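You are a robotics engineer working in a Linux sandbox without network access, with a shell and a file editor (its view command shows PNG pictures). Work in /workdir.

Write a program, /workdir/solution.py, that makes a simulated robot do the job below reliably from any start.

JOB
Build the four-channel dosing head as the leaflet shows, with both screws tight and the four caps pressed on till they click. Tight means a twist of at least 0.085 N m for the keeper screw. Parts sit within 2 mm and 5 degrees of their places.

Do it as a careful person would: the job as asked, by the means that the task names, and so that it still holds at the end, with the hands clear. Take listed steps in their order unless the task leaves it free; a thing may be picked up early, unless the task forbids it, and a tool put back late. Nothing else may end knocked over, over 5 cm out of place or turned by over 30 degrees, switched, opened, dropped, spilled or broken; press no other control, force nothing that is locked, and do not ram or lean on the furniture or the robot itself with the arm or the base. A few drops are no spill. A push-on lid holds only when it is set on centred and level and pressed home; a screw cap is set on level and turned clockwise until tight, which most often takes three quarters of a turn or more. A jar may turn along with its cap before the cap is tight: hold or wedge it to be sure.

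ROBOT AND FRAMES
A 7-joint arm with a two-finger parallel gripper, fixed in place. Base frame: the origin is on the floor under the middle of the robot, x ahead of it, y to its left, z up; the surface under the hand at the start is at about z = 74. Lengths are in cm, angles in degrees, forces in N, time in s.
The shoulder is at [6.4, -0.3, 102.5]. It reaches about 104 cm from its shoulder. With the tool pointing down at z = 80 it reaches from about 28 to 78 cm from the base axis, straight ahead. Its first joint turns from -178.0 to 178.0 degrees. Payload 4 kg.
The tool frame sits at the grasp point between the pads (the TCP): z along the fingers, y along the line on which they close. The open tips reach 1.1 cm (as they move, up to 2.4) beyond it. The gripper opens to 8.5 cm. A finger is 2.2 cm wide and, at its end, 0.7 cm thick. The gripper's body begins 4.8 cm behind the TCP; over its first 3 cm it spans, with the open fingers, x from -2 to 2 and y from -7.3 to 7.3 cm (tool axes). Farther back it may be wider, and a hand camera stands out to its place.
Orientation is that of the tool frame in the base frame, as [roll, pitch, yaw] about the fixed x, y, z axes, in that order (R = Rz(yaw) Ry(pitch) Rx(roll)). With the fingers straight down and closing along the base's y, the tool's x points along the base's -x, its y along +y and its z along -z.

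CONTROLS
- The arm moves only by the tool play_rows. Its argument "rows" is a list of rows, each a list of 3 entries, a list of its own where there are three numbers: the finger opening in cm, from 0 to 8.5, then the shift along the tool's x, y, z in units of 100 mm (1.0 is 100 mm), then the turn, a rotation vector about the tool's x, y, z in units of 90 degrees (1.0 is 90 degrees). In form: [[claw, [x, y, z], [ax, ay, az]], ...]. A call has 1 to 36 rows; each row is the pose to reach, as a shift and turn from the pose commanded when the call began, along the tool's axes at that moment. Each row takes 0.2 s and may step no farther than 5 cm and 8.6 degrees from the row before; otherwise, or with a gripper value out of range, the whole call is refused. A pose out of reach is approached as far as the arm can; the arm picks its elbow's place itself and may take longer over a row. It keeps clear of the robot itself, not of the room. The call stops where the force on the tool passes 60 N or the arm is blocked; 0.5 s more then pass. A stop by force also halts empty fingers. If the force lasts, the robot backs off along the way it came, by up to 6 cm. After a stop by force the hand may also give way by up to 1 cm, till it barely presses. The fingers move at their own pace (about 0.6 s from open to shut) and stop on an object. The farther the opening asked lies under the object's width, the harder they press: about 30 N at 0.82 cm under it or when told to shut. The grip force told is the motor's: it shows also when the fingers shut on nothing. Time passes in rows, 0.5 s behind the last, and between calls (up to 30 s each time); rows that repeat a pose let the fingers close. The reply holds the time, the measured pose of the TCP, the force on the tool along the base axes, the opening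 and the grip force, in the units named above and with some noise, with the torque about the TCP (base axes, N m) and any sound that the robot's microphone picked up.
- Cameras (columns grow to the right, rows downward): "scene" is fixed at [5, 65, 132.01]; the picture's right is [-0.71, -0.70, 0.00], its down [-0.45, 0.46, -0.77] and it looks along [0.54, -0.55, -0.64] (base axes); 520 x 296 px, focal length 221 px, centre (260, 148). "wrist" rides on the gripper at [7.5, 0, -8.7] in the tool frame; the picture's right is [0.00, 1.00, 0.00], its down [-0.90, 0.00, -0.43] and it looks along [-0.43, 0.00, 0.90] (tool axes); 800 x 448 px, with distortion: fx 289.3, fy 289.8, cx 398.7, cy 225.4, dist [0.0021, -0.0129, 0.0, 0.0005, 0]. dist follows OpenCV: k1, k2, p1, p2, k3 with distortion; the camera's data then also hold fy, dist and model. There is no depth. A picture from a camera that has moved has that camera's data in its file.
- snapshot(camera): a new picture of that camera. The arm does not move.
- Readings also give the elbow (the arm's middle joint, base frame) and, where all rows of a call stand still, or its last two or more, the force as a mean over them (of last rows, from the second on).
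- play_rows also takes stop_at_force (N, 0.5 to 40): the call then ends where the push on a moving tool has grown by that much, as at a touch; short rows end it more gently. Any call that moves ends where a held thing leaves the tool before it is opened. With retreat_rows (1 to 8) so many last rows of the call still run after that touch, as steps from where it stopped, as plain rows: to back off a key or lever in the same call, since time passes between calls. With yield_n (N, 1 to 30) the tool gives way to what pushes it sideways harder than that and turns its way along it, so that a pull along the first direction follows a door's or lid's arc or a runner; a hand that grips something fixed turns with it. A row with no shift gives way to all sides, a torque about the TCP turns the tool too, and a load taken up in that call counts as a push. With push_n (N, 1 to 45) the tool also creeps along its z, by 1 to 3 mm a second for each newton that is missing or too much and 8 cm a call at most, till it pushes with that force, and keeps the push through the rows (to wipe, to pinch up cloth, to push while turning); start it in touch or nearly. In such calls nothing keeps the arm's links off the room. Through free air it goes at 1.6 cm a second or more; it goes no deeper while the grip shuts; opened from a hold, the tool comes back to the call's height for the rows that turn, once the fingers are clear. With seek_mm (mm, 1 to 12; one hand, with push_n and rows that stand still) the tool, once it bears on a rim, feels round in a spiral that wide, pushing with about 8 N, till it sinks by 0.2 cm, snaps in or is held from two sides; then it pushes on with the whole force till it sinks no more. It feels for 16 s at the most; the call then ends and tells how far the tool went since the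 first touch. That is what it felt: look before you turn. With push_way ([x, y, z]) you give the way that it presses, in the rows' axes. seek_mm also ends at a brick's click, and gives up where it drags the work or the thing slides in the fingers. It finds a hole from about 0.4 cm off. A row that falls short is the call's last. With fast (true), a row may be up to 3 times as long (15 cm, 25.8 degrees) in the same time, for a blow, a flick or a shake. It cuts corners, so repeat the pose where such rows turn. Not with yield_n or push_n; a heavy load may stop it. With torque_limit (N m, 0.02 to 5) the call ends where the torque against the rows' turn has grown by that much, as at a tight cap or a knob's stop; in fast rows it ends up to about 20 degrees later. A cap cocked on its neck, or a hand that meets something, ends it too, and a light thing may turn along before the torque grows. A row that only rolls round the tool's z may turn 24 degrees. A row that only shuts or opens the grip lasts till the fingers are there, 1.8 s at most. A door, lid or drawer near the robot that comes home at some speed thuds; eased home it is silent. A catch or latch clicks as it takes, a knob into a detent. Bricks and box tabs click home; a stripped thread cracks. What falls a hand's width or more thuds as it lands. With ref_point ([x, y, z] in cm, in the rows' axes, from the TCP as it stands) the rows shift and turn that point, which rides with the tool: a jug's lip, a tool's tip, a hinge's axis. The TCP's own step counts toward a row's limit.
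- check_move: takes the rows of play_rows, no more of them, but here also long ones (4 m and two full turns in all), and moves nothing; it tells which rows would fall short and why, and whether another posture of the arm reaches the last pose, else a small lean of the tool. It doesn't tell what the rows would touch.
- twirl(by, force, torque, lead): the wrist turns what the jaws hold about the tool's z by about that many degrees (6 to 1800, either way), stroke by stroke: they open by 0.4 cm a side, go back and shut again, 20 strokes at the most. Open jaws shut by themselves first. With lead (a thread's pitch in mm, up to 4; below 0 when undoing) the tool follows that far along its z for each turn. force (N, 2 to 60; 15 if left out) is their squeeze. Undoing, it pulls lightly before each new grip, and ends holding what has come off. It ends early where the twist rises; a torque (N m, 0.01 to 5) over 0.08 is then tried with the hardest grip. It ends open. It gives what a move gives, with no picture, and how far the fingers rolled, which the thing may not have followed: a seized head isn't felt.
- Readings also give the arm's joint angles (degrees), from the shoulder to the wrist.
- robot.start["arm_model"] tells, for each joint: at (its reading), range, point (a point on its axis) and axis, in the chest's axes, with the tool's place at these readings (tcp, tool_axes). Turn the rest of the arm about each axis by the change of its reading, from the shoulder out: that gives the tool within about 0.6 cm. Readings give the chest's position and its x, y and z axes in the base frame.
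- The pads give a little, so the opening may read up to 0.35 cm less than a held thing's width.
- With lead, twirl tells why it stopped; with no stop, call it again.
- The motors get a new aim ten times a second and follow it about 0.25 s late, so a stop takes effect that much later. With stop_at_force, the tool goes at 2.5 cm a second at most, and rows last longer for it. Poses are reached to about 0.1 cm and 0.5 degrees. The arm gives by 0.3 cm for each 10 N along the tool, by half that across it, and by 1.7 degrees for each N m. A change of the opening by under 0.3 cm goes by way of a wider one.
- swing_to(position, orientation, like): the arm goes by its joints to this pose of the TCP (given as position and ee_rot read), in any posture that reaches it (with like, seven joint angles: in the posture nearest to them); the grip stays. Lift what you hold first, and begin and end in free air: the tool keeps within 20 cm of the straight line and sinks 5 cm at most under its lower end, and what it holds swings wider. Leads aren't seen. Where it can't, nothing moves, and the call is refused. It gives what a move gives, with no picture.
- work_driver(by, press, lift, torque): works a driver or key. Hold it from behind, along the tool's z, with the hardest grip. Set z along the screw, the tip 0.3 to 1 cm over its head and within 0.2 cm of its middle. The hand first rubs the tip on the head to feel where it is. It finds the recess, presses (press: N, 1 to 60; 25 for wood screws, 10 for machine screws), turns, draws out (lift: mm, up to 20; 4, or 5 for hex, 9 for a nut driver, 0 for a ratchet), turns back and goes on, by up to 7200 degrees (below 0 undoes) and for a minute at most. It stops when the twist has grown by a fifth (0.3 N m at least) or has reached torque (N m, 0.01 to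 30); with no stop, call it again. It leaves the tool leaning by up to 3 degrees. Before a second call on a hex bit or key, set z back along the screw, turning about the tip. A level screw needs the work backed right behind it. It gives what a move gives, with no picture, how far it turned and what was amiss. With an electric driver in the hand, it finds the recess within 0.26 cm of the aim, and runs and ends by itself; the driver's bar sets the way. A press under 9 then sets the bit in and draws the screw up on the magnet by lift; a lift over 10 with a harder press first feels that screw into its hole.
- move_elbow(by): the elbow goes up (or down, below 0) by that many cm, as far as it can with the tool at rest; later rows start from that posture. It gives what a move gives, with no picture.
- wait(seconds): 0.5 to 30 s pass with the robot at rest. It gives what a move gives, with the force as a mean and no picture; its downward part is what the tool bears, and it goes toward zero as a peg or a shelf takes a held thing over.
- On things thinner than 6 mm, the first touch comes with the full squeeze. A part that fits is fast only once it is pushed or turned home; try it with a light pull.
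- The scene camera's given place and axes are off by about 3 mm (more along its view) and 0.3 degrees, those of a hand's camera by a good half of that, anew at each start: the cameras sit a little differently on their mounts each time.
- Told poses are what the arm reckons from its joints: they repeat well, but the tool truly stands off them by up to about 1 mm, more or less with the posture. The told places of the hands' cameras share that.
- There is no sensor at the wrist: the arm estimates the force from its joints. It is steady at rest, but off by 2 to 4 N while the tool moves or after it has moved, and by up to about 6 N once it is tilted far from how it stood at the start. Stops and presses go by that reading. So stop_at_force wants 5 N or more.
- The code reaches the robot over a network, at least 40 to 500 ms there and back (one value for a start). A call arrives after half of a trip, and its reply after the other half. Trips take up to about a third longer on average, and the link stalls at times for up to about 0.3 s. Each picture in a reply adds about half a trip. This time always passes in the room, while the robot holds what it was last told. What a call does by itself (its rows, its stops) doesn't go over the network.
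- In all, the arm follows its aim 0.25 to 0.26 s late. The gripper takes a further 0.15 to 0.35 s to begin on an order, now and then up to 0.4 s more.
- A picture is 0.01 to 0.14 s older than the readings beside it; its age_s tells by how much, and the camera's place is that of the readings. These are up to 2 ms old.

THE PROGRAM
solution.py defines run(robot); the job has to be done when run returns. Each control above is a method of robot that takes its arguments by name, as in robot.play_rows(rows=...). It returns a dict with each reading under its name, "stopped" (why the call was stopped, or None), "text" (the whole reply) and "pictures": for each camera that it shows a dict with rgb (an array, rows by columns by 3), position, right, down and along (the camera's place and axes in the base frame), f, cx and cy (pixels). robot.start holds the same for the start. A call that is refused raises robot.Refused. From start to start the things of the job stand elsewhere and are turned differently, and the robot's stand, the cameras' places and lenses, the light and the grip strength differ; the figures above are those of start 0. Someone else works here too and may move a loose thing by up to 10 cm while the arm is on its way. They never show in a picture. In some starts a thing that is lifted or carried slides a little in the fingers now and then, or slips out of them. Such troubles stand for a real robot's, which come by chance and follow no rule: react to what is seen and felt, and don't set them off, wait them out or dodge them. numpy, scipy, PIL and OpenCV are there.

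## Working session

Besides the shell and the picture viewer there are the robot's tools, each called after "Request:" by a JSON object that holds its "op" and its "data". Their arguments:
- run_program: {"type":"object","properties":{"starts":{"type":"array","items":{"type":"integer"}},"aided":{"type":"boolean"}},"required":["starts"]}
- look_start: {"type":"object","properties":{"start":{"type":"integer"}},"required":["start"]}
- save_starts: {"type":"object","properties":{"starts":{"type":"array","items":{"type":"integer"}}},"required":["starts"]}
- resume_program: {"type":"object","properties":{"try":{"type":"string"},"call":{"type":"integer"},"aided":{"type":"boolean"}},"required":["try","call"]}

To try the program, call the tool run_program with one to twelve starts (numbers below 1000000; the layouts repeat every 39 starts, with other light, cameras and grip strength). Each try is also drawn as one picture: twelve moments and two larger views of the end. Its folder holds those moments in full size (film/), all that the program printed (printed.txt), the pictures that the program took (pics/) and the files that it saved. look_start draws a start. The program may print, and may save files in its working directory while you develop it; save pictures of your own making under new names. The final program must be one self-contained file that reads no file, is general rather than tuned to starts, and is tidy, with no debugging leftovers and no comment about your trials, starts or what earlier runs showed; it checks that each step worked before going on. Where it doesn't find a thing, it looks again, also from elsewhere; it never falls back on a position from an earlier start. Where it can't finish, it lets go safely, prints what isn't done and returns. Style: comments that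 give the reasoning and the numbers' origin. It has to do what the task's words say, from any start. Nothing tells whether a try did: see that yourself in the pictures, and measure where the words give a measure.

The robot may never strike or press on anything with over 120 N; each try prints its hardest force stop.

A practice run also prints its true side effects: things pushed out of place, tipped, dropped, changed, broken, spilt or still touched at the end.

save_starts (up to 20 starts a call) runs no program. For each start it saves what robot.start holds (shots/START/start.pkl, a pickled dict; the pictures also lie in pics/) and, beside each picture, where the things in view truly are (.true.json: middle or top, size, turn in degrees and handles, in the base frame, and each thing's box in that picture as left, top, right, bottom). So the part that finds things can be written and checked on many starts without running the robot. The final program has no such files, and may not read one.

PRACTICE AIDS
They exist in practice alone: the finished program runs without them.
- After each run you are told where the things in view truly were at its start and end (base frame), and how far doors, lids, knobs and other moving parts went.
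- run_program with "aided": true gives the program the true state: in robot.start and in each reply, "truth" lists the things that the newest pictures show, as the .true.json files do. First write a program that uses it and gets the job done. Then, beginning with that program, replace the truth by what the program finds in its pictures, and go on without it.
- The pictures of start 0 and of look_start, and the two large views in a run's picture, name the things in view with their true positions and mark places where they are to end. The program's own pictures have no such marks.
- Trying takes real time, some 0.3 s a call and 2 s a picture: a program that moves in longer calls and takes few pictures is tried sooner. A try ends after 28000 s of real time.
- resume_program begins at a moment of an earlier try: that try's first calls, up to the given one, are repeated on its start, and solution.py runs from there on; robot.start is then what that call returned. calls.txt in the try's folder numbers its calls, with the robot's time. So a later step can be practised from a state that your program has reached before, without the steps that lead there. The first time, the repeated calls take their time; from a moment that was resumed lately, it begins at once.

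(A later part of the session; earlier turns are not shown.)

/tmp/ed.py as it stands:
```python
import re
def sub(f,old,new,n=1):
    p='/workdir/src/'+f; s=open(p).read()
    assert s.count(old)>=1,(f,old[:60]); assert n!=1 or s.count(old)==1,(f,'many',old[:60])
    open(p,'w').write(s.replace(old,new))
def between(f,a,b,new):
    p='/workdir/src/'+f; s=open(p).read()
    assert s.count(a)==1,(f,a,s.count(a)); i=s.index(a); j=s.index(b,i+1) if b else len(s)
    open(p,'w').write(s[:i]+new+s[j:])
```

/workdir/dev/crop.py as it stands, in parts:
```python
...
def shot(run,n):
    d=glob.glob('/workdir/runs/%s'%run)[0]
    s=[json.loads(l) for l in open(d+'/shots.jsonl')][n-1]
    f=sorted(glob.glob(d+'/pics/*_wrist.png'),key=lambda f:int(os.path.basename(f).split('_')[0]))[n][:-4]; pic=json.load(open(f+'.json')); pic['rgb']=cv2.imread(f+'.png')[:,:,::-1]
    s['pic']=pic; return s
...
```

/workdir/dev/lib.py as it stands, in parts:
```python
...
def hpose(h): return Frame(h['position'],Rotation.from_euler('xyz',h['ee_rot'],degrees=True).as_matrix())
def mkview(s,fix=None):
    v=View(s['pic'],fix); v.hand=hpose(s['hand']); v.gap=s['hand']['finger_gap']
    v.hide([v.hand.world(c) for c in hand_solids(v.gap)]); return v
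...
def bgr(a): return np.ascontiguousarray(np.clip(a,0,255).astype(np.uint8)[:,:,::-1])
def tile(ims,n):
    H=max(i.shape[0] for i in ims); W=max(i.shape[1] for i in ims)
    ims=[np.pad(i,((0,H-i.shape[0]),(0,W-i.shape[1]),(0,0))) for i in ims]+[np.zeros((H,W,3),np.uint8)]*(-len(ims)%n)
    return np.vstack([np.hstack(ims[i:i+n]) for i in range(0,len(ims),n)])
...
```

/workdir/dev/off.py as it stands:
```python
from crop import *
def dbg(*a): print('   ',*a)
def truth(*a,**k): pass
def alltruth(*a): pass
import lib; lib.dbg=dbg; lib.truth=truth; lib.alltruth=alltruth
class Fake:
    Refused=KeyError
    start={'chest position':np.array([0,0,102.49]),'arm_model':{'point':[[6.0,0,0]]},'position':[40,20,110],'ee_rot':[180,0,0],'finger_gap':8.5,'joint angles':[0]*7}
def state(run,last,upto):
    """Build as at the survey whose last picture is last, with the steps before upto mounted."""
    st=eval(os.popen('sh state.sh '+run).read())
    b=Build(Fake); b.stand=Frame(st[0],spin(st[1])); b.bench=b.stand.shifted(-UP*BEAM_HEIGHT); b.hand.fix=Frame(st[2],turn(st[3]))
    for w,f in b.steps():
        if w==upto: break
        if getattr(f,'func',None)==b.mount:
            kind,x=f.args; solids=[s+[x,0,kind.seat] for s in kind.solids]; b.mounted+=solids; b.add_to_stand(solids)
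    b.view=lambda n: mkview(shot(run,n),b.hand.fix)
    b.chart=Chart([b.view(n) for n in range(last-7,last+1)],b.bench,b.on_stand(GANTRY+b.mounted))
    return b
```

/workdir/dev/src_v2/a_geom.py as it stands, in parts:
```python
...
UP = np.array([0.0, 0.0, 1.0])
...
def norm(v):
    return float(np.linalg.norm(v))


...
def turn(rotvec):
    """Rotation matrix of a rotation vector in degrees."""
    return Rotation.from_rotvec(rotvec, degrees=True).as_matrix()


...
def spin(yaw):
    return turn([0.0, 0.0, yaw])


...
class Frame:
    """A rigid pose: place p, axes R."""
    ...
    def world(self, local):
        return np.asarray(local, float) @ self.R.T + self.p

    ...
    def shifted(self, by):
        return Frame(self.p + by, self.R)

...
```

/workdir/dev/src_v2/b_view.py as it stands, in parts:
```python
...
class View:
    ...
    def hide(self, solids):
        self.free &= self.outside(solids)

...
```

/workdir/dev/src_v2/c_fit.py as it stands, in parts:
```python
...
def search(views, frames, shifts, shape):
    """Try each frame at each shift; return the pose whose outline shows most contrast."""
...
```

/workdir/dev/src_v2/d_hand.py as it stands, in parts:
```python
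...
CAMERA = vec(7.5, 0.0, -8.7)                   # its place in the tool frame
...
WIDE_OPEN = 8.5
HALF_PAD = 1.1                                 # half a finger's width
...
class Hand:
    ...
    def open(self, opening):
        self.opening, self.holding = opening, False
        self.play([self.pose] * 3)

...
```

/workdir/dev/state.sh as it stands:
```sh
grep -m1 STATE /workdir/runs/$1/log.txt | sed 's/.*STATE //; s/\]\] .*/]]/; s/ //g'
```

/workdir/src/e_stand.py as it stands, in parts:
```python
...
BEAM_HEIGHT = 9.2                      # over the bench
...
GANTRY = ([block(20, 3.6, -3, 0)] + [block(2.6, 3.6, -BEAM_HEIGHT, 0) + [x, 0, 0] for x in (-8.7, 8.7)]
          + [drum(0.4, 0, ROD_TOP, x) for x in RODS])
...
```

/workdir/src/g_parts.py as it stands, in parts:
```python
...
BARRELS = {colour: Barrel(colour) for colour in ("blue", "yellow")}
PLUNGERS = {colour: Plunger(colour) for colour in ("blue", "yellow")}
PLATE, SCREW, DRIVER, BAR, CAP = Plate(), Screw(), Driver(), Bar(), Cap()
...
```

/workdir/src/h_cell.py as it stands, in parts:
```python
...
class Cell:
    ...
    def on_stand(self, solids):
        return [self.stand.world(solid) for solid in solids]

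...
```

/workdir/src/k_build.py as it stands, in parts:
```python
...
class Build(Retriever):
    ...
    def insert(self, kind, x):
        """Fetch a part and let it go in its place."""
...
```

```bash
cd /workdir; cat dev/crop.py dev/zoom.py | head -70; ls runs | tail -22; cat dev/lib.py | head -20; grep -c examined runs/02[234]*/log.txt
```

```text
from lib import *
def shot(run,n):
    d=glob.glob('/workdir/runs/%s'%run)[0]
    s=[json.loads(l) for l in open(d+'/shots.jsonl')][n-1]
    f=sorted(glob.glob(d+'/pics/*_wrist.png'),key=lambda f:int(os.path.basename(f).split('_')[0]))[n][:-4]; pic=json.load(open(f+'.json')); pic['rgb']=cv2.imread(f+'.png')[:,:,::-1]
    s['pic']=pic; return s
if __name__=='__main__':
    ims=[]; full='full' in sys.argv
    for a in sys.argv[1:]:
        if ':' not in a: continue
        run,ns=a.split(':')
        for n in ns.split(','):
            im=bgr(balanced(shot(run,int(n))['pic']['rgb'].astype(np.float32)))
            ims.append(im if full else cv2.resize(im[150:330,340:460],None,fx=2.5,fy=2.5,interpolation=cv2.INTER_CUBIC))
    cv2.imwrite('/workdir/v/a.png',tile(ims,2 if full else 5))
from crop import *
# zoom.py RUN:n,n@x,y,z[@half] ... : crops round a world point
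ims=[]
for a in sys.argv[1:]:
    a,p,*h=a.split('@'); run,ns=a.split(':'); p=np.array(eval(p),float); h=float(h[0]) if h else 4
    for n in ns.split(','):
        v=View(shot(run,int(n))['pic']); u=v.pixel(p); r=h*v.scale(p)
        M=np.array([[160/r,0,160-u[0]*160/r],[0,160/r,160-u[1]*160/r]])
        ims.append(cv2.warpAffine(bgr(v.rgb),M,(320,320),flags=cv2.INTER_CUBIC))
cv2.imwrite('/workdir/v/a.png',tile(ims,min(len(ims),6) if len(ims)%3==0 else min(len(ims),5)))
020_start25
020_start6
021_start0
022_start0
023_start10
023_start13
023_start15
023_start16
023_start18
023_start19
023_start2
023_start21
023_start7
023_start8
024_start22
024_start24
024_start26
024_start27
024_start29
024_start30
024_start31
024_start32
import sys,pickle,json,glob,time,os
for f in sorted(glob.glob('/workdir/src/*.py')): exec(compile(open(f).read(),f,'exec'))
np.set_printoptions(precision=2,suppress=True,linewidth=200)
def hpose(h): return Frame(h['position'],Rotation.from_euler('xyz',h['ee_rot'],degrees=True).as_matrix())
def mkview(s,fix=None):
    v=View(s['pic'],fix); v.hand=hpose(s['hand']); v.gap=s['hand']['finger_gap']
    v.hide([v.hand.world(c) for c in hand_solids(v.gap)]); return v
def load(d,fix=None):
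    D=pickle.load(open(d+'/data.pkl','rb')); return [mkview(s,fix) for s in D['shots']],D['truth']
def bgr(a): return np.ascontiguousarray(np.clip(a,0,255).astype(np.uint8)[:,:,::-1])
def tile(ims,n):
    H=max(i.shape[0] for i in ims); W=max(i.shape[1] for i in ims)
    ims=[np.pad(i,((0,H-i.shape[0]),(0,W-i.shape[1]),(0,0))) for i in ims]+[np.zeros((H,W,3),np.uint8)]*(-len(ims)%n)
    return np.vstack([np.hstack(ims[i:i+n]) for i in range(0,len(ims),n)])
def T(truth,name): return [t for t in truth if name in t['name']]
DIRS=sorted(glob.glob('/workdir/runs/017_*'),key=lambda d:int(d.split('start')[1]))
runs/022_start0/log.txt:0
runs/023_start10/log.txt:3
runs/023_start13/log.txt:3
runs/023_start15/log.txt:7
runs/023_start16/log.txt:0
runs/023_start18/log.txt:0
runs/023_start19/log.txt:5
runs/023_start2/log.txt:0
runs/023_start21/log.txt:0
runs/023_start7/log.txt:3
runs/023_start8/log.txt:0
runs/024_start22/log.txt:67
runs/024_start24/log.txt:24
runs/024_start26/log.txt:15
runs/024_start27/log.txt:48
runs/024_start29/log.txt:4
runs/024_start30/log.txt:13
runs/024_start31/log.txt:9
runs/024_start32/log.txt:43
```

```bash
cd /workdir; grep -A1 -h "examined" runs/024_start2[247]/log.txt | cut -c1-150 | head -60; head -c 700 runs/024_start24/shots.jsonl
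```

```text
 162 c65  p26  examined 0.64 3 [38.32 44.41 84.97] [0.03 0.01 1.  ]
 162 c65  p26       TRUE-est [-0.06 -0.13 -0.13] top 84.9 tilt 0 vs 1.8 
--
 390 c142 p47  examined 0.6 3 [49.39 48.55 74.74] [ 0.8   0.53 -0.28]
 390 c142 p47       TRUE-est [-0.18  0.09 -0.04] top 78.0 tilt 106 vs 106.6 
--
 451 c160 p52  examined 0.78 3 [24.18 39.66 75.09] [ 0.9  -0.44  0.05]
 451 c160 p52       TRUE-est [-0.05 -0.14 -0.09] top 76.2 tilt 87 vs 87.1 
--
 615 c216 p67  examined 0.8 3 [53.32 47.16 75.12] [ 0.95 -0.31  0.07]
 615 c216 p67       TRUE-est [ 0.03 -0.08 -0.05] top 76.3 tilt 87 vs 86.0 
--
 679 c234 p72  examined 0.87 3 [24.63 39.75 75.14] [ 0.93 -0.37  0.06]
 679 c234 p72       TRUE-est [ 0.   -0.13 -0.1 ] top 76.3 tilt 87 vs 86.5 
--
1036 c368 p108 examined 0.72 3 [46.07 20.06 74.91] [ 0.58  0.82 -0.02]
1036 c368 p108      TRUE-est [ 0.07 -0.24 -0.12] top 75.8 tilt 90 vs 91.2 
--
1106 c388 p113 examined 0.73 3 [56.91  8.15 74.97] [ 0.02  1.   -0.02]
1106 c388 p113      TRUE-est [-0.13 -0.2  -0.16] top 75.8 tilt 90 vs 91.0 
--
1335 c480 p142 examined 0.61 3 [47.32 47.59 75.03] [-0.74  0.66  0.07]
1335 c480 p142      TRUE-est [ 0.06 -0.07 -0.18] top 76.0 tilt 86 vs 85.9 
--
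1396 c498 p147 examined 0.74 3 [22.37 41.83 74.98] [-0.48  0.88  0.04]
1396 c498 p147      TRUE-est [ 0.02 -0.02 -0.19] top 75.8 tilt 86 vs 87.7 
--
1549 c552 p162 examined 0.62 3 [58.08 40.78 80.93] [ 0.01 -0.02  1.  ]
1549 c552 p162      TRUE-est [ 0.08 -0.05 -0.13] top 82.8 tilt 0 vs 1.2 
--
1664 c594 p177 examined 0.75 3 [40.8  56.11 74.7 ] [ 0.58  0.78 -0.24]
1664 c594 p177      TRUE-est [-0.02  0.02 -0.01] top 77.1 tilt 103 vs 103.6 
--
1722 c612 p182 examined 0.7 3 [22.39 41.77 75.04] [-0.54  0.84  0.08]
1722 c612 p182      TRUE-est [-0.05 -0.05 -0.27] top 75.9 tilt 85 vs 85.4 
--
1899 c675 p197 examined 0.54 3 [67.36 28.72 75.34] [ 0.62 -0.61 -0.5 ]
1899 c675 p197      TRUE-est [-0.1   0.14 -0.14] top 79.1 tilt 120 vs 119.8 
--
1961 c694 p202 examined 0.77 3 [67.02 18.47 74.99] [ 0.1  -0.99  0.04]
1961 c694 p202      TRUE-est [-0.24 -0.01 -0.2 ] top 75.8 tilt 86 vs 87.5 BIG
--
2128 c750 p217 examined 0.35 3 [37.27 36.08 75.92] [0.22 0.23 0.95]
2128 c750 p217      TRUE-est [ 0.42  0.86 -0.25] top 76.4 tilt 90 vs 18.8 BIG
2164 c758 p220 examined 0.14 3 [30.43 68.17 79.6 ] [0.43 0.47 0.77]
2164 c758 p220      TRUE-est [32.03  6.04 -4.01] top 76.4 tilt 90 vs 39.6 BIG
2196 c765 p223 examined 0.1 3 [31.75 63.34 78.56] [-0.17 -0.22  0.96]
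2196 c765 p223      TRUE-est [27.58  4.18 -2.88] top 76.4 tilt 90 vs 16.1 BIG
2222 c771 p226 examined 0.12 3 [36.96 57.74 79.23] [ 0.18 -0.19  0.96]
2222 c771 p226      TRUE-est [11.65 18.6  -3.55] top 76.4 tilt 90 vs 15.3 BIG
2252 c778 p229 examined 0.11 3 [36.18 62.59 78.56] [-0.22  0.4   0.89]
2252 c778 p229      TRUE-est [13.28 22.92 -2.91] top 76.4 tilt 90 vs 27.1 BIG
2288 c786 p232 examined 0.26 3 [39.41 29.24 74.59] [0.33 0.27 0.9 ]
2288 c786 p232      TRUE-est [-4.37 -6.02  1.06] top 76.4 tilt 90 vs 25.4 BIG
--
2365 c810 p243 examined 0.27 3 [39.42 29.18 74.69] [0.3  0.24 0.92]
2365 c810 p243      TRUE-est [-4.35 -6.1   0.97] top 76.4 tilt 90 vs 22.6 BIG
2393 c816 p246 examined 0.21 3 [24.6  54.79 74.75] [-0.22 -0.18  0.96]
2393 c816 p246      TRUE-est [-0.46 22.18  0.93] top 76.4 tilt 90 vs 16.5 BIG
2431 c824 p249 examined 0.05 3 [71.88 28.13 75.56] [-0.09  0.02  1.  ]
{"n": 1, "call": 3, "truth": [{"name": "wide syringe barrel", "centre": [50.8, 50.2, 78.2], "size": [1.9, 1.8, 7.7], "yaw": -48.0, "tilt": 0, "foot_top_z": [74.4, 82.1]}, {"name": "wide plunger", "centre": [78.4, 19.0, 78.6], "size": [1.5, 1.5, 8.4], "yaw": -18.0, "tilt": 0, "foot_top_z": [74.4, 82.8]}, {"name": "narrow syringe barrel", "centre": [45.7, 55.9, 78.2], "size": [1.9, 1.8, 7.7], "yaw": -48.0, "tilt": 0, "foot_top_z": [74.4, 82.1]}, {"name": "narrow plunger", "centre": [71.2, 21.3, 78.6], "size": [1.5, 1.5, 8.4], "yaw": -18.0, "tilt": 0, "foot_top_z": [74.4, 82.8]}, {"name": "narrow syringe barrel", "centre": [48.2, 53.0, 78.2], "size": [1.9, 1.8, 7.7], "yaw": -48.0, "tilt": 0, "f
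```

```bash
cd /workdir/dev; cat > exset.py <<'E'
from off import *
import re
KINDS={k.name:k for k in list(BARRELS.values())+list(PLUNGERS.values())+[PLATE,SCREW,DRIVER,BAR,CAP]}
NAMES={'blue':'wide','yellow':'narrow'}
MID={'barrel':-3.85,'plunger':-2.2,'screw':-1.05,'cap':-.75,'plate':-.3,'bar':-.5,'driver':-5.39}
def collect(pat):
    out=[]
    for d in sorted(glob.glob('/workdir/runs/'+pat)):
        run=os.path.basename(d); S=[json.loads(l) for l in open(d+'/shots.jsonl')]
        mounted=[]; cur=None
        for l in open(d+'/log.txt'):
            m=re.search(r'== mount (.*) (\S+)$',l.strip())
            if m or '== driver' in l:
                if cur and cur[0]!='hex driver': mounted=mounted+[cur]
                cur=(m.group(1),float(m.group(2))) if m else ('hex driver',0)
            if 'GAVE UP' in l: cur=None
            m=re.search(r' p(\d+) +examined (\S+) (\d)',l)
            if m and cur:
                n,k=int(m.group(1)),int(m.group(3)); ns=list(range(n-k+1,n+1))
                A=np.zeros((3,3)); b=np.zeros(3)
                for i in ns:
                    h=hpose(S[i-1]['hand']); e=h.world(CAMERA); u=h.R@turn([0,-15,0])@UP
                    P=np.eye(3)-np.outer(u,u); A+=P; b+=P@e
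                place=np.linalg.solve(A,b)
                w=[NAMES.get(x,x) for x in cur[0].split()]
                ts=[t for i in ns for t in S[i-1]['truth'] if all(x in t['name'] for x in w) and 'holder' not in t['name']]
                t=min(ts,key=lambda t:norm(t['centre']-place),default=None)
                dist=norm(t['centre']-place) if t else 99
                out.append(dict(run=run,ns=ns,kind=cur[0],x=cur[1],place=place,mounted=mounted,truth=t,dist=dist,old=float(m.group(2))))
    return out
_B={}
def build(e):
    st=eval(os.popen('sh state.sh '+e['run']).read())
    b=Build.__new__(Build); b.hand=Hand(Fake); b.chart=None
    b.stand=Frame(st[0],spin(st[1])); b.bench=b.stand.shifted(-UP*BEAM_HEIGHT); b.hand.fix=Frame(st[2],turn(st[3]))
    b.mounted=[s+[x,0,KINDS[k].seat] for k,x in e['mounted'] for s in KINDS[k].solids]
    views=[mkview(shot(e['run'],n),b.hand.fix) for n in e['ns']]
    for v in views: v.hide([s for s in b.on_stand(GANTRY+b.mounted) if s[:,2].max()>e['place'][2]+1])
    return b,views
if __name__=='__main__':
    D=collect('02[34]*')
    lim={'barrel':4.5,'plunger':4,'screw':1.6,'cap':1.5,'plate':5,'bar':6,'driver':6}
    for e in D: e['real']=e['dist']<lim[e['kind'].split()[-1]]
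    pickle.dump(D,open('exset.pkl','wb'))
    for i,e in enumerate(D):
        if e['real']: print(i,e['run'][2:],e['ns'][0],e['kind'],e['old'],e['place'].round(1),'tilt',e['truth']['tilt'],e['truth']['foot_top_z'])
    print(len(D), collections.Counter(e['kind'] for e in D if not e['real']))
E
python exset.py
```

```text
0 3_start10 128 drive bar 0.41 [40.4 33.1 75.9] tilt 3 [75.2, 76.7]
1 3_start10 131 drive bar 0.7 [35.6 34.4 76. ] tilt 3 [75.2, 76.7]
2 3_start10 168 cap 0.97 [54.4 11.5 75.1] tilt 0 [74.0, 75.5]
3 3_start13 117 yellow plunger 0.63 [58.6 11.6 76.4] tilt 85 [74.9, 77.6]
4 3_start13 122 yellow plunger 0.68 [51.1 21.6 74.6] tilt 85 [73.4, 75.9]
5 3_start13 135 yellow plunger 0.6 [ 70.8 -16.4  80.2] tilt 0 [74.4, 82.8]
6 3_start15 48 keeper plate 0.87 [26.7 49.6 77.4] tilt 157 [73.9, 80.3]
7 3_start15 104 hex driver 0.82 [45.  42.7 75.7] tilt 103 [74.0, 78.1]
8 3_start15 109 hex driver 0.66 [52.5 42.6 75. ] tilt 90 [74.0, 75.8]
9 3_start15 122 hex driver 0.2 [52.8  4.3 84.7] tilt 0 [74.4, 85.0]
10 3_start15 125 hex driver 0.23 [54.4  8.8 83.6] tilt 0 [74.4, 85.0]
11 3_start15 128 hex driver 0.73 [53.6  6.5 83.9] tilt 0 [74.4, 85.0]
12 3_start15 184 blue plunger 0.65 [66.1 18.4 80.2] tilt 0 [74.4, 82.8]
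13 3_start19 37 yellow barrel 0.86 [55.3 26.6 76.6] tilt 87 [74.9, 77.9]
14 3_start19 40 yellow barrel 0.6 [46.2 46.1 81.4] tilt 0 [74.4, 82.1]
15 3_start19 54 yellow barrel 0.87 [55.3 26.5 76.6] tilt 87 [74.9, 77.9]
16 3_start19 57 yellow barrel 0.54 [46.3 46.2 81.2] tilt 0 [74.4, 82.1]
17 3_start19 74 yellow barrel 0.88 [55.3 26.6 76.6] tilt 87 [74.9, 77.9]
18 3_start7 32 yellow barrel 0.77 [43.3 47.7 75.4] tilt 87 [73.4, 76.2]
19 3_start7 106 hex driver 0.38 [54.4 44.6 77.4] tilt 72 [71.4, 80.4]
21 4_start22 24 blue barrel 0.64 [38.3 44.3 84. ] tilt 0 [77.2, 84.9]
22 4_start22 45 yellow barrel 0.6 [48.8 48.1 75.1] tilt 106 [73.5, 78.0]
23 4_start22 50 yellow barrel 0.78 [23.9 40.1 74.6] tilt 87 [73.4, 76.2]
24 4_start22 65 blue barrel 0.8 [52.5 47.3 75.6] tilt 87 [73.3, 76.3]
25 4_start22 70 blue barrel 0.87 [23.8 40.1 75. ] tilt 87 [73.3, 76.3]
26 4_start22 106 hex driver 0.72 [45.5 19.2 76.1] tilt 90 [74.0, 75.8]
27 4_start22 111 hex driver 0.73 [56.8  7.1 75. ] tilt 90 [74.0, 75.8]
28 4_start22 140 blue plunger 0.61 [47.7 47.1 75.5] tilt 86 [73.4, 76.0]
29 4_start22 145 blue plunger 0.74 [22.7 41.4 74.7] tilt 86 [73.5, 75.8]
30 4_start22 160 yellow plunger 0.62 [58.2 40.8 80.2] tilt 0 [74.4, 82.8]
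31 4_start22 175 yellow plunger 0.75 [40.6 55.6 75. ] tilt 103 [73.4, 77.1]
32 4_start22 180 yellow plunger 0.7 [22.7 41.4 74.8] tilt 85 [73.4, 75.9]
33 4_start22 195 blue plunger 0.54 [67.2 28.9 75.7] tilt 120 [73.5, 79.1]
34 4_start22 200 blue plunger 0.77 [66.9 19.2 74.8] tilt 86 [73.5, 75.8]
35 4_start22 215 drive bar 0.35 [37.9 35.  75.5] tilt 90 [74.0, 76.4]
47 4_start22 267 drive bar 0.3 [37.  36.2 76. ] tilt 90 [74.0, 76.4]
53 4_start22 310 cap 0.87 [49.1 28.4 75.1] tilt 0 [74.0, 75.5]
54 4_start22 327 cap 0.27 [43.3 44.5 75.7] tilt 0 [75.6, 77.1]
57 4_start22 336 cap 0.95 [72.2 27.6 74.7] tilt 0 [74.0, 75.5]
58 4_start22 352 cap 0.4 [43.5 44.5 75.9] tilt 0 [75.6, 77.1]
68 4_start22 400 cap 0.3 [43.5 44.6 75.9] tilt 0 [75.6, 77.1]
70 4_start22 414 cap 0.35 [43.5 44.7 75.7] tilt 0 [75.6, 77.1]
88 4_start24 56 screw 0.35 [66.8 21.1 74.7] tilt 81 [73.5, 75.3]
105 4_start24 131 hex driver 0.78 [68.8  8.1 84. ] tilt 1 [74.3, 85.1]
106 4_start24 167 yellow plunger 0.75 [49.1 20.3 74.9] tilt 86 [73.5, 75.8]
107 4_start24 172 yellow plunger 0.79 [33.4 35.5 74.8] tilt 85 [73.4, 75.9]
109 4_start24 210 cap 0.93 [53.8 12.1 74.8] tilt 0 [74.0, 75.5]
111 4_start24 234 cap 0.99 [52.4  6.1 74.7] tilt 0 [74.0, 75.5]
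112 4_start26 32 yellow barrel 0.52 [36.1 61.  81.4] tilt 3 [74.4, 82.1]
113 4_start26 49 blue barrel 0.22 [44.5 31.2 84.2] tilt 0 [77.2, 84.9]
114 4_start26 76 keeper plate 0.89 [16.1 44.  74.4] tilt 0 [74.0, 74.6]
115 4_start26 128 yellow plunger 0.74 [47.7 32.6 76.5] tilt 83 [74.8, 77.6]
116 4_start26 133 yellow plunger 0.83 [54.3 36.7 74.8] tilt 85 [73.2, 76.1]
117 4_start26 146 yellow plunger 0.66 [63.5 21.2 80.1] tilt 0 [74.4, 82.8]
118 4_start26 175 cap 0.95 [56.  30.2 75. ] tilt 0 [74.0, 75.5]
119 4_start26 192 cap 0.88 [56.3 16.9 75. ] tilt 90 [73.8, 75.7]
120 4_start26 197 cap 0.88 [65.   6.2 74.8] tilt 90 [73.8, 75.7]
121 4_start26 202 cap 0.96 [64.8  5.4 74.5] tilt 180 [74.0, 75.5]
123 4_start26 218 cap 0.43 [62.6  0.7 75.1] tilt 180 [74.0, 75.5]
124 4_start26 221 cap 0.93 [31.6 16.5 74.7] tilt 0 [74.0, 75.5]
125 4_start26 237 cap 0.42 [62.5  0.8 75.2] tilt 180 [74.0, 75.5]
126 4_start26 240 cap 0.96 [40.5  9.5 74.7] tilt 0 [74.0, 75.5]
127 4_start27 24 blue barrel 0.5 [38.9 43.5 75.2] tilt 87 [73.4, 76.2]
128 4_start27 27 blue barrel 0.28 [37.  50.4 81.4] tilt 0 [74.4, 82.1]
129 4_start27 38 blue barrel 0.23 [37.1 50.5 81.4] tilt 0 [74.4, 82.1]
130 4_start27 41 blue barrel 0.67 [38.9 43.5 75.3] tilt 87 [73.4, 76.2]
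131 4_start27 52 blue barrel 0.21 [37.1 50.4 81.4] tilt 0 [74.4, 82.1]
132 4_start27 55 blue barrel 0.44 [38.9 43.5 75.3] tilt 87 [73.4, 76.2]
133 4_start27 66 yellow barrel 0.22 [31.1 55.4 81.3] tilt 0 [74.4, 82.1]
134 4_start27 69 yellow barrel 0.54 [34.2 52.9 81.4] tilt 0 [74.4, 82.1]
135 4_start27 90 blue barrel 0.48 [38.8 43.4 75.3] tilt 87 [73.4, 76.2]
136 4_start27 93 blue barrel 0.59 [36.9 50.6 81.4] tilt 2 [74.4, 82.1]
137 4_start27 126 screw 0.66 [48.5 26.1 84.8] tilt 74 [83.5, 85.4]
153 4_start27 205 hex driver 0.8 [60.3  4.3 83.9] tilt 1 [74.3, 85.1]
154 4_start27 233 yellow plunger 0.82 [59.5 19.5 75.1] tilt 85 [73.2, 76.1]
155 4_start27 238 yellow plunger 0.84 [62.4 33.2 74.8] tilt 85 [73.2, 76.0]
156 4_start27 243 yellow plunger 0.81 [52.9 38.1 74.6] tilt 85 [73.2, 76.0]
157 4_start27 266 drive bar 0.5 [40.5 28.8 76.4] tilt 173 [75.1, 76.9]
158 4_start27 269 drive bar 0.25 [40.1 22.5 73.8] tilt 173 [75.1, 76.9]
163 4_start27 292 drive bar 0.22 [40.1 22.6 74.3] tilt 173 [75.1, 76.9]
169 4_start27 318 drive bar 0.2 [39.3 23.  75.1] tilt 173 [75.1, 76.9]
175 4_start29 87 blue plunger 0.72 [70.  16.4 80.2] tilt 79 [76.5, 80.1]
176 4_start29 126 cap 0.97 [60.9 35.6 75.1] tilt 180 [74.0, 75.5]
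177 4_start29 131 cap 0.95 [57.3 37.9 74.7] tilt 89 [73.7, 75.9]
178 4_start29 136 cap 0.97 [56.9 38.5 74.7] tilt 0 [74.0, 75.5]
179 4_start30 24 blue barrel 0.79 [44.  32.7 84.3] tilt 87 [82.9, 85.1]
180 4_start30 36 blue barrel 0.61 [41.6 33.7 84. ] tilt 0 [77.2, 84.9]
181 4_start30 53 yellow barrel 0.21 [29.2 57.  81.5] tilt 0 [74.4, 82.1]
182 4_start30 56 yellow barrel 0.19 [43.6 31.5 83.8] tilt 0 [77.2, 84.9]
183 4_start30 67 yellow barrel 0.53 [29.2 57.  81.3] tilt 0 [74.4, 82.1]
184 4_start30 85 yellow barrel 0.64 [48.9 46.9 75.3] tilt 87 [73.4, 76.2]
185 4_start30 98 yellow barrel 0.6 [36.9 25.6 75. ] tilt 104 [73.8, 77.5]
186 4_start30 103 yellow barrel 0.7 [51.4  6.7 74.8] tilt 87 [73.7, 75.9]
187 4_start30 138 screw 0.77 [66.   5.9 74.7] tilt 80 [73.6, 75.2]
188 4_start30 143 screw 0.61 [64.3  2.4 74.4] tilt 80 [73.6, 75.2]
189 4_start30 148 screw 0.83 [64.2  1.7 75.2] tilt 0 [74.0, 76.1]
190 4_start30 208 yellow plunger 0.59 [65.5 23.  80.2] tilt 2 [74.4, 82.8]
191 4_start30 229 drive bar 0.74 [36.8 22.5 75.7] tilt 0 [75.2, 76.2]
192 4_start31 24 blue barrel 0.78 [50.9 38.  75.3] tilt 87 [73.3, 76.3]
193 4_start31 29 blue barrel 0.85 [57.2 38.4 74.8] tilt 87 [73.3, 76.3]
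194 4_start31 44 yellow barrel 0.65 [49.4 42.7 75.1] tilt 87 [73.3, 76.3]
195 4_start31 49 yellow barrel 0.69 [30.6 57.1 75. ] tilt 87 [73.3, 76.3]
196 4_start31 64 yellow barrel 0.23 [45.9 29.6 84.1] tilt 0 [77.2, 84.9]
198 4_start31 94 blue barrel 0.48 [48.7 47.  81.5] tilt 0 [74.4, 82.1]
199 4_start31 170 yellow plunger 0.81 [52.8 34.3 75. ] tilt 85 [73.2, 76.1]
200 4_start31 175 yellow plunger 0.67 [55.3 40.5 74.8] tilt 90 [73.7, 75.8]
201 4_start32 24 blue barrel 0.85 [43.6 50.  75.3] tilt 87 [73.7, 75.9]
202 4_start32 27 blue barrel 0.22 [30.6 67.6 81.5] tilt 0 [74.4, 82.1]
203 4_start32 38 blue barrel 0.2 [30.6 67.6 81.5] tilt 0 [74.4, 82.1]
204 4_start32 41 blue barrel 0.86 [43.6 50.  75.3] tilt 87 [73.7, 75.9]
205 4_start32 52 blue barrel 0.19 [30.8 67.4 81.5] tilt 0 [74.4, 82.1]
206 4_start32 55 blue barrel 0.86 [43.6 50.  75.2] tilt 87 [73.7, 75.9]
207 4_start32 66 yellow barrel 0.2 [25.6 73.2 81.3] tilt 0 [74.4, 82.1]
208 4_start32 69 yellow barrel 0.18 [28.3 70.3 81.4] tilt 0 [74.4, 82.1]
209 4_start32 80 yellow barrel 0.2 [28.1 70.4 81.3] tilt 0 [74.4, 82.1]
210 4_start32 83 yellow barrel 0.19 [25.8 73.  81.6] tilt 0 [74.4, 82.1]
211 4_start32 94 yellow barrel 0.2 [25.8 73.  81.6] tilt 0 [74.4, 82.1]
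212 4_start32 97 yellow barrel 0.2 [28.3 70.3 81.5] tilt 0 [74.4, 82.1]
213 4_start32 108 yellow barrel 0.17 [25.8 73.  81.5] tilt 0 [74.4, 82.1]
214 4_start32 111 yellow barrel 0.17 [28.3 70.3 81.5] tilt 0 [74.4, 82.1]
215 4_start32 122 yellow barrel 0.18 [25.8 73.  81.7] tilt 0 [74.4, 82.1]
216 4_start32 125 yellow barrel 0.16 [28.1 70.5 81.4] tilt 0 [74.4, 82.1]
217 4_start32 136 yellow barrel 0.15 [28.3 70.2 81.6] tilt 0 [74.4, 82.1]
218 4_start32 147 blue barrel 0.84 [43.6 49.9 75.4] tilt 87 [73.7, 75.9]
219 4_start32 150 blue barrel 0.22 [30.7 67.6 81.4] tilt 0 [74.4, 82.1]
220 4_start32 161 blue barrel 0.18 [30.6 67.6 81.4] tilt 0 [74.4, 82.1]
221 4_start32 164 blue barrel 0.81 [43.7 50.  75.3] tilt 87 [73.7, 75.9]
222 4_start32 175 blue barrel 0.18 [30.8 67.4 81.5] tilt 0 [74.4, 82.1]
223 4_start32 178 blue barrel 0.88 [43.6 50.  75.3] tilt 87 [73.7, 75.9]
224 4_start32 189 keeper plate 0.87 [14.4 48.8 74.5] tilt 0 [74.0, 74.6]
225 4_start32 203 keeper plate 0.8 [41.3 41.5 84.6] tilt 0 [83.2, 83.8]
226 4_start32 263 drive bar 0.4 [39.9 43.  84.6] tilt 0 [83.8, 84.8]
244 Counter({'drive bar': 47, 'cap': 32, 'screw': 31, 'hex driver': 1, 'yellow barrel': 1})
```

```bash
cd /workdir/dev; python zoom.py 024_start24:56,57,58@66.8,21.1,74.5@2.5 024_start30:138,139,140@66,5.9,74.5@2.5 024_start22:327,328,329@43.3,44.5,76@4 024_start22:352,353,354@43.3,44.5,76@4 024_start26:218,219,220@62.6,.7,75@3 024_start27:126,127,128@48.5,26.1,84.8@3
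```

```text
(no output)
```

View /workdir/v/a.png

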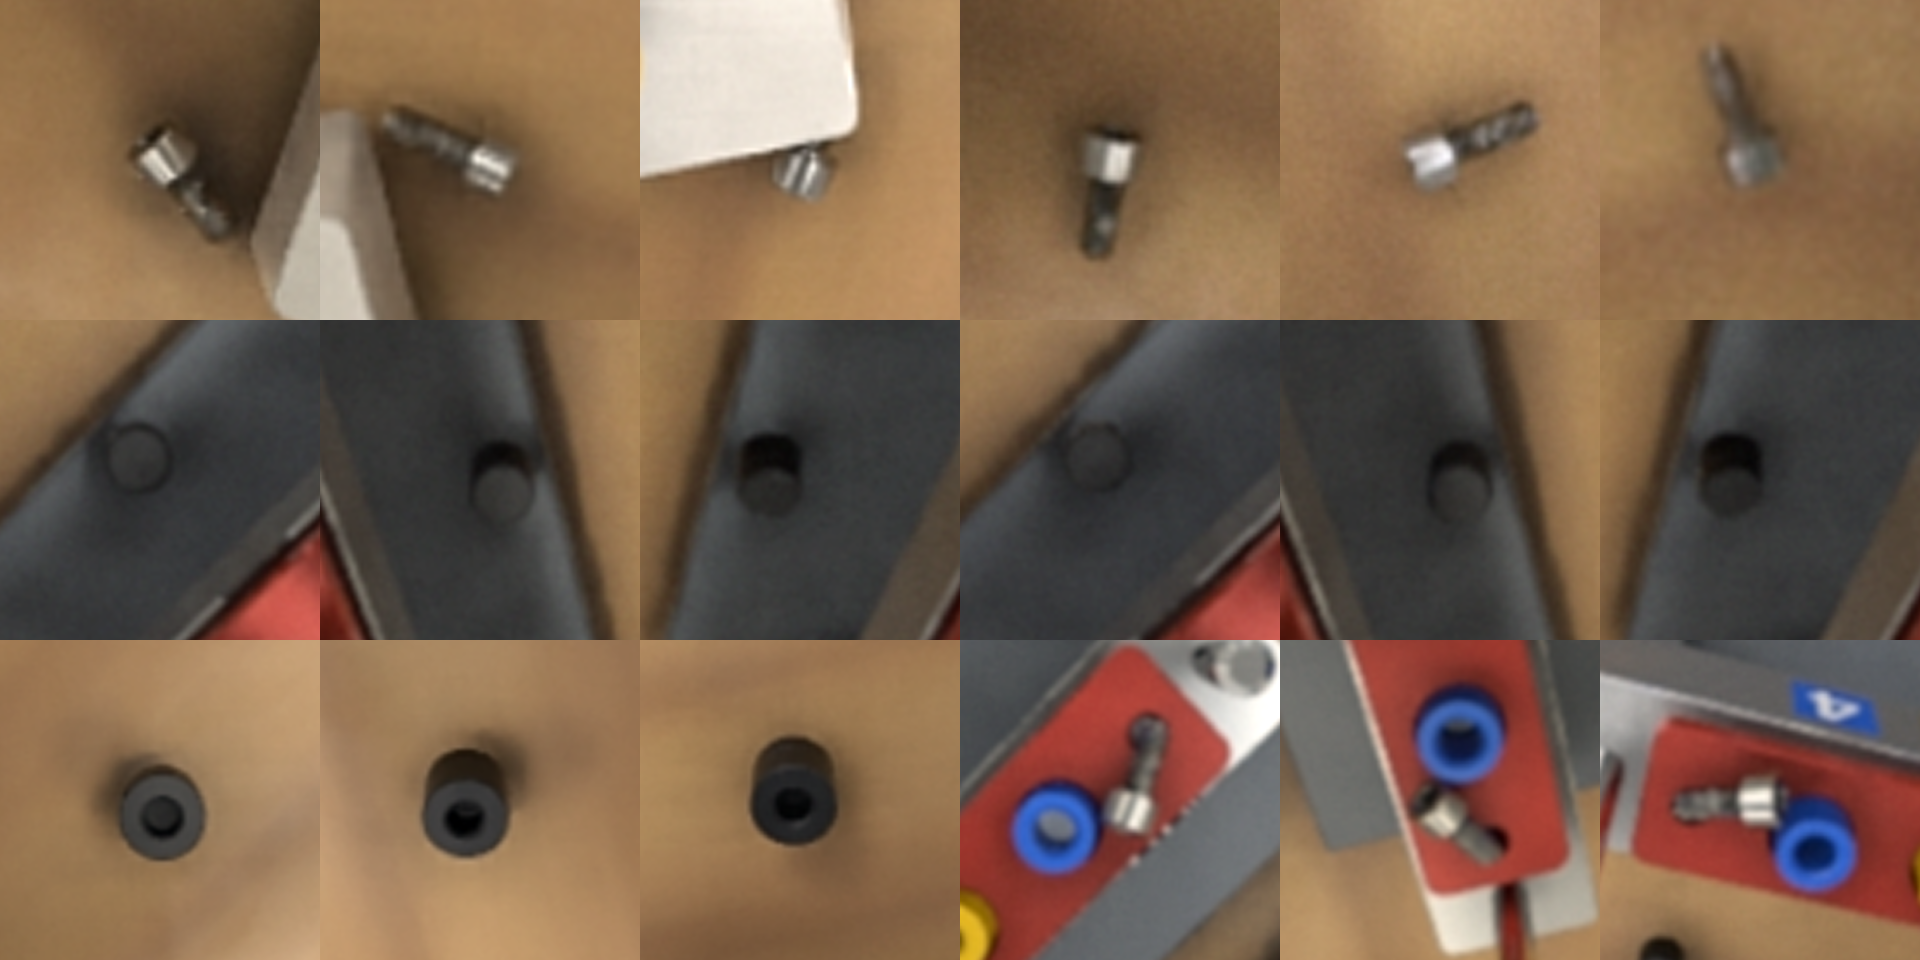

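```bash
cd /workdir/dev; cp -r ../src src_v3; cat > /tmp/e1.py <<'E'
import sys; sys.path.insert(0,'/tmp')
from ed import *
between('d_hand.py','def tip_reach(gap):','@functools.lru_cache(maxsize=None)\ndef finger_points','''def link_angle(gap):
    """The fingers swing on links 5.7 cm long, which hang straight at an opening of 1.2 cm."""
    return np.arcsin((min(gap, WIDE_OPEN) / 2 - 0.6) / 5.7)


def tip_reach(gap):
    """How far the fingertips stand beyond the TCP: from 2.4 cm shut to 1.1 cm open."""
    return 5.7 * np.cos(link_angle(gap)) - 3.3


def hand_solids(gap):
    """Convex solids (corner points in the tool frame) round pads, fingers, links and palm, as the camera shows them."""
    y, z, crank = gap / 2, tip_reach(gap), 0.58 - link_angle(gap)
    joints = [(y + 2.57, z - 5.1), (3.06 + 3.17 * np.cos(crank), -8.35 + 3.17 * np.sin(crank))]
    links = [(a + da, b + db) for a, b in joints for da, db in ((0.3, 0.65), (0.7, 0.1))]
    profiles = [(HALF_PAD, [(y, z), (y + 0.7, z), (y + 0.7, z - 3.8), (y, z - 3.8)]),
                (1.0, [(y + 0.6, z - 0.9), (y + 1.25, z - 0.9), (y + 1.3, z - 4.0), (y + 0.6, z - 4.0)]),
                (1.3, [(y + 0.1, z - 3.6), (y + 1.5, z - 3.4), (0.9, -6.5), (3.0, -9.0)] + links),
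                (2.0, [(0.0, -4.8), (y + 2.2, -4.8), (4.6, -7.8), (0.0, -7.8)])]
    return [np.array([[x, side * y, z] for x in (-half, half) for y, z in profile])
            for half, profile in profiles for side in (-1, 1)]


''')
E
python /tmp/e1.py; cat > t20.py <<'E'
from crop import *
S=[json.loads(l) for l in open('/workdir/runs/024_start30/shots.jsonl')]
ims=[]
for g in (0,1.4,2.65,8.5):
    n=min(S,key=lambda s:abs(s['hand']['finger_gap']-g))['n']; v=mkview(shot('024_start30',n)); im=bgr(v.rgb)
    cs,_=cv2.findContours(1-v.free[3:-3,3:-3],cv2.RETR_LIST,cv2.CHAIN_APPROX_NONE,offset=(3,3)); cv2.drawContours(im,cs,-1,(0,255,0),1); ims.append(im)
cv2.imwrite('/workdir/v/a.png',tile(ims,2))
E
python t20.py
```

```text
(no output)
```

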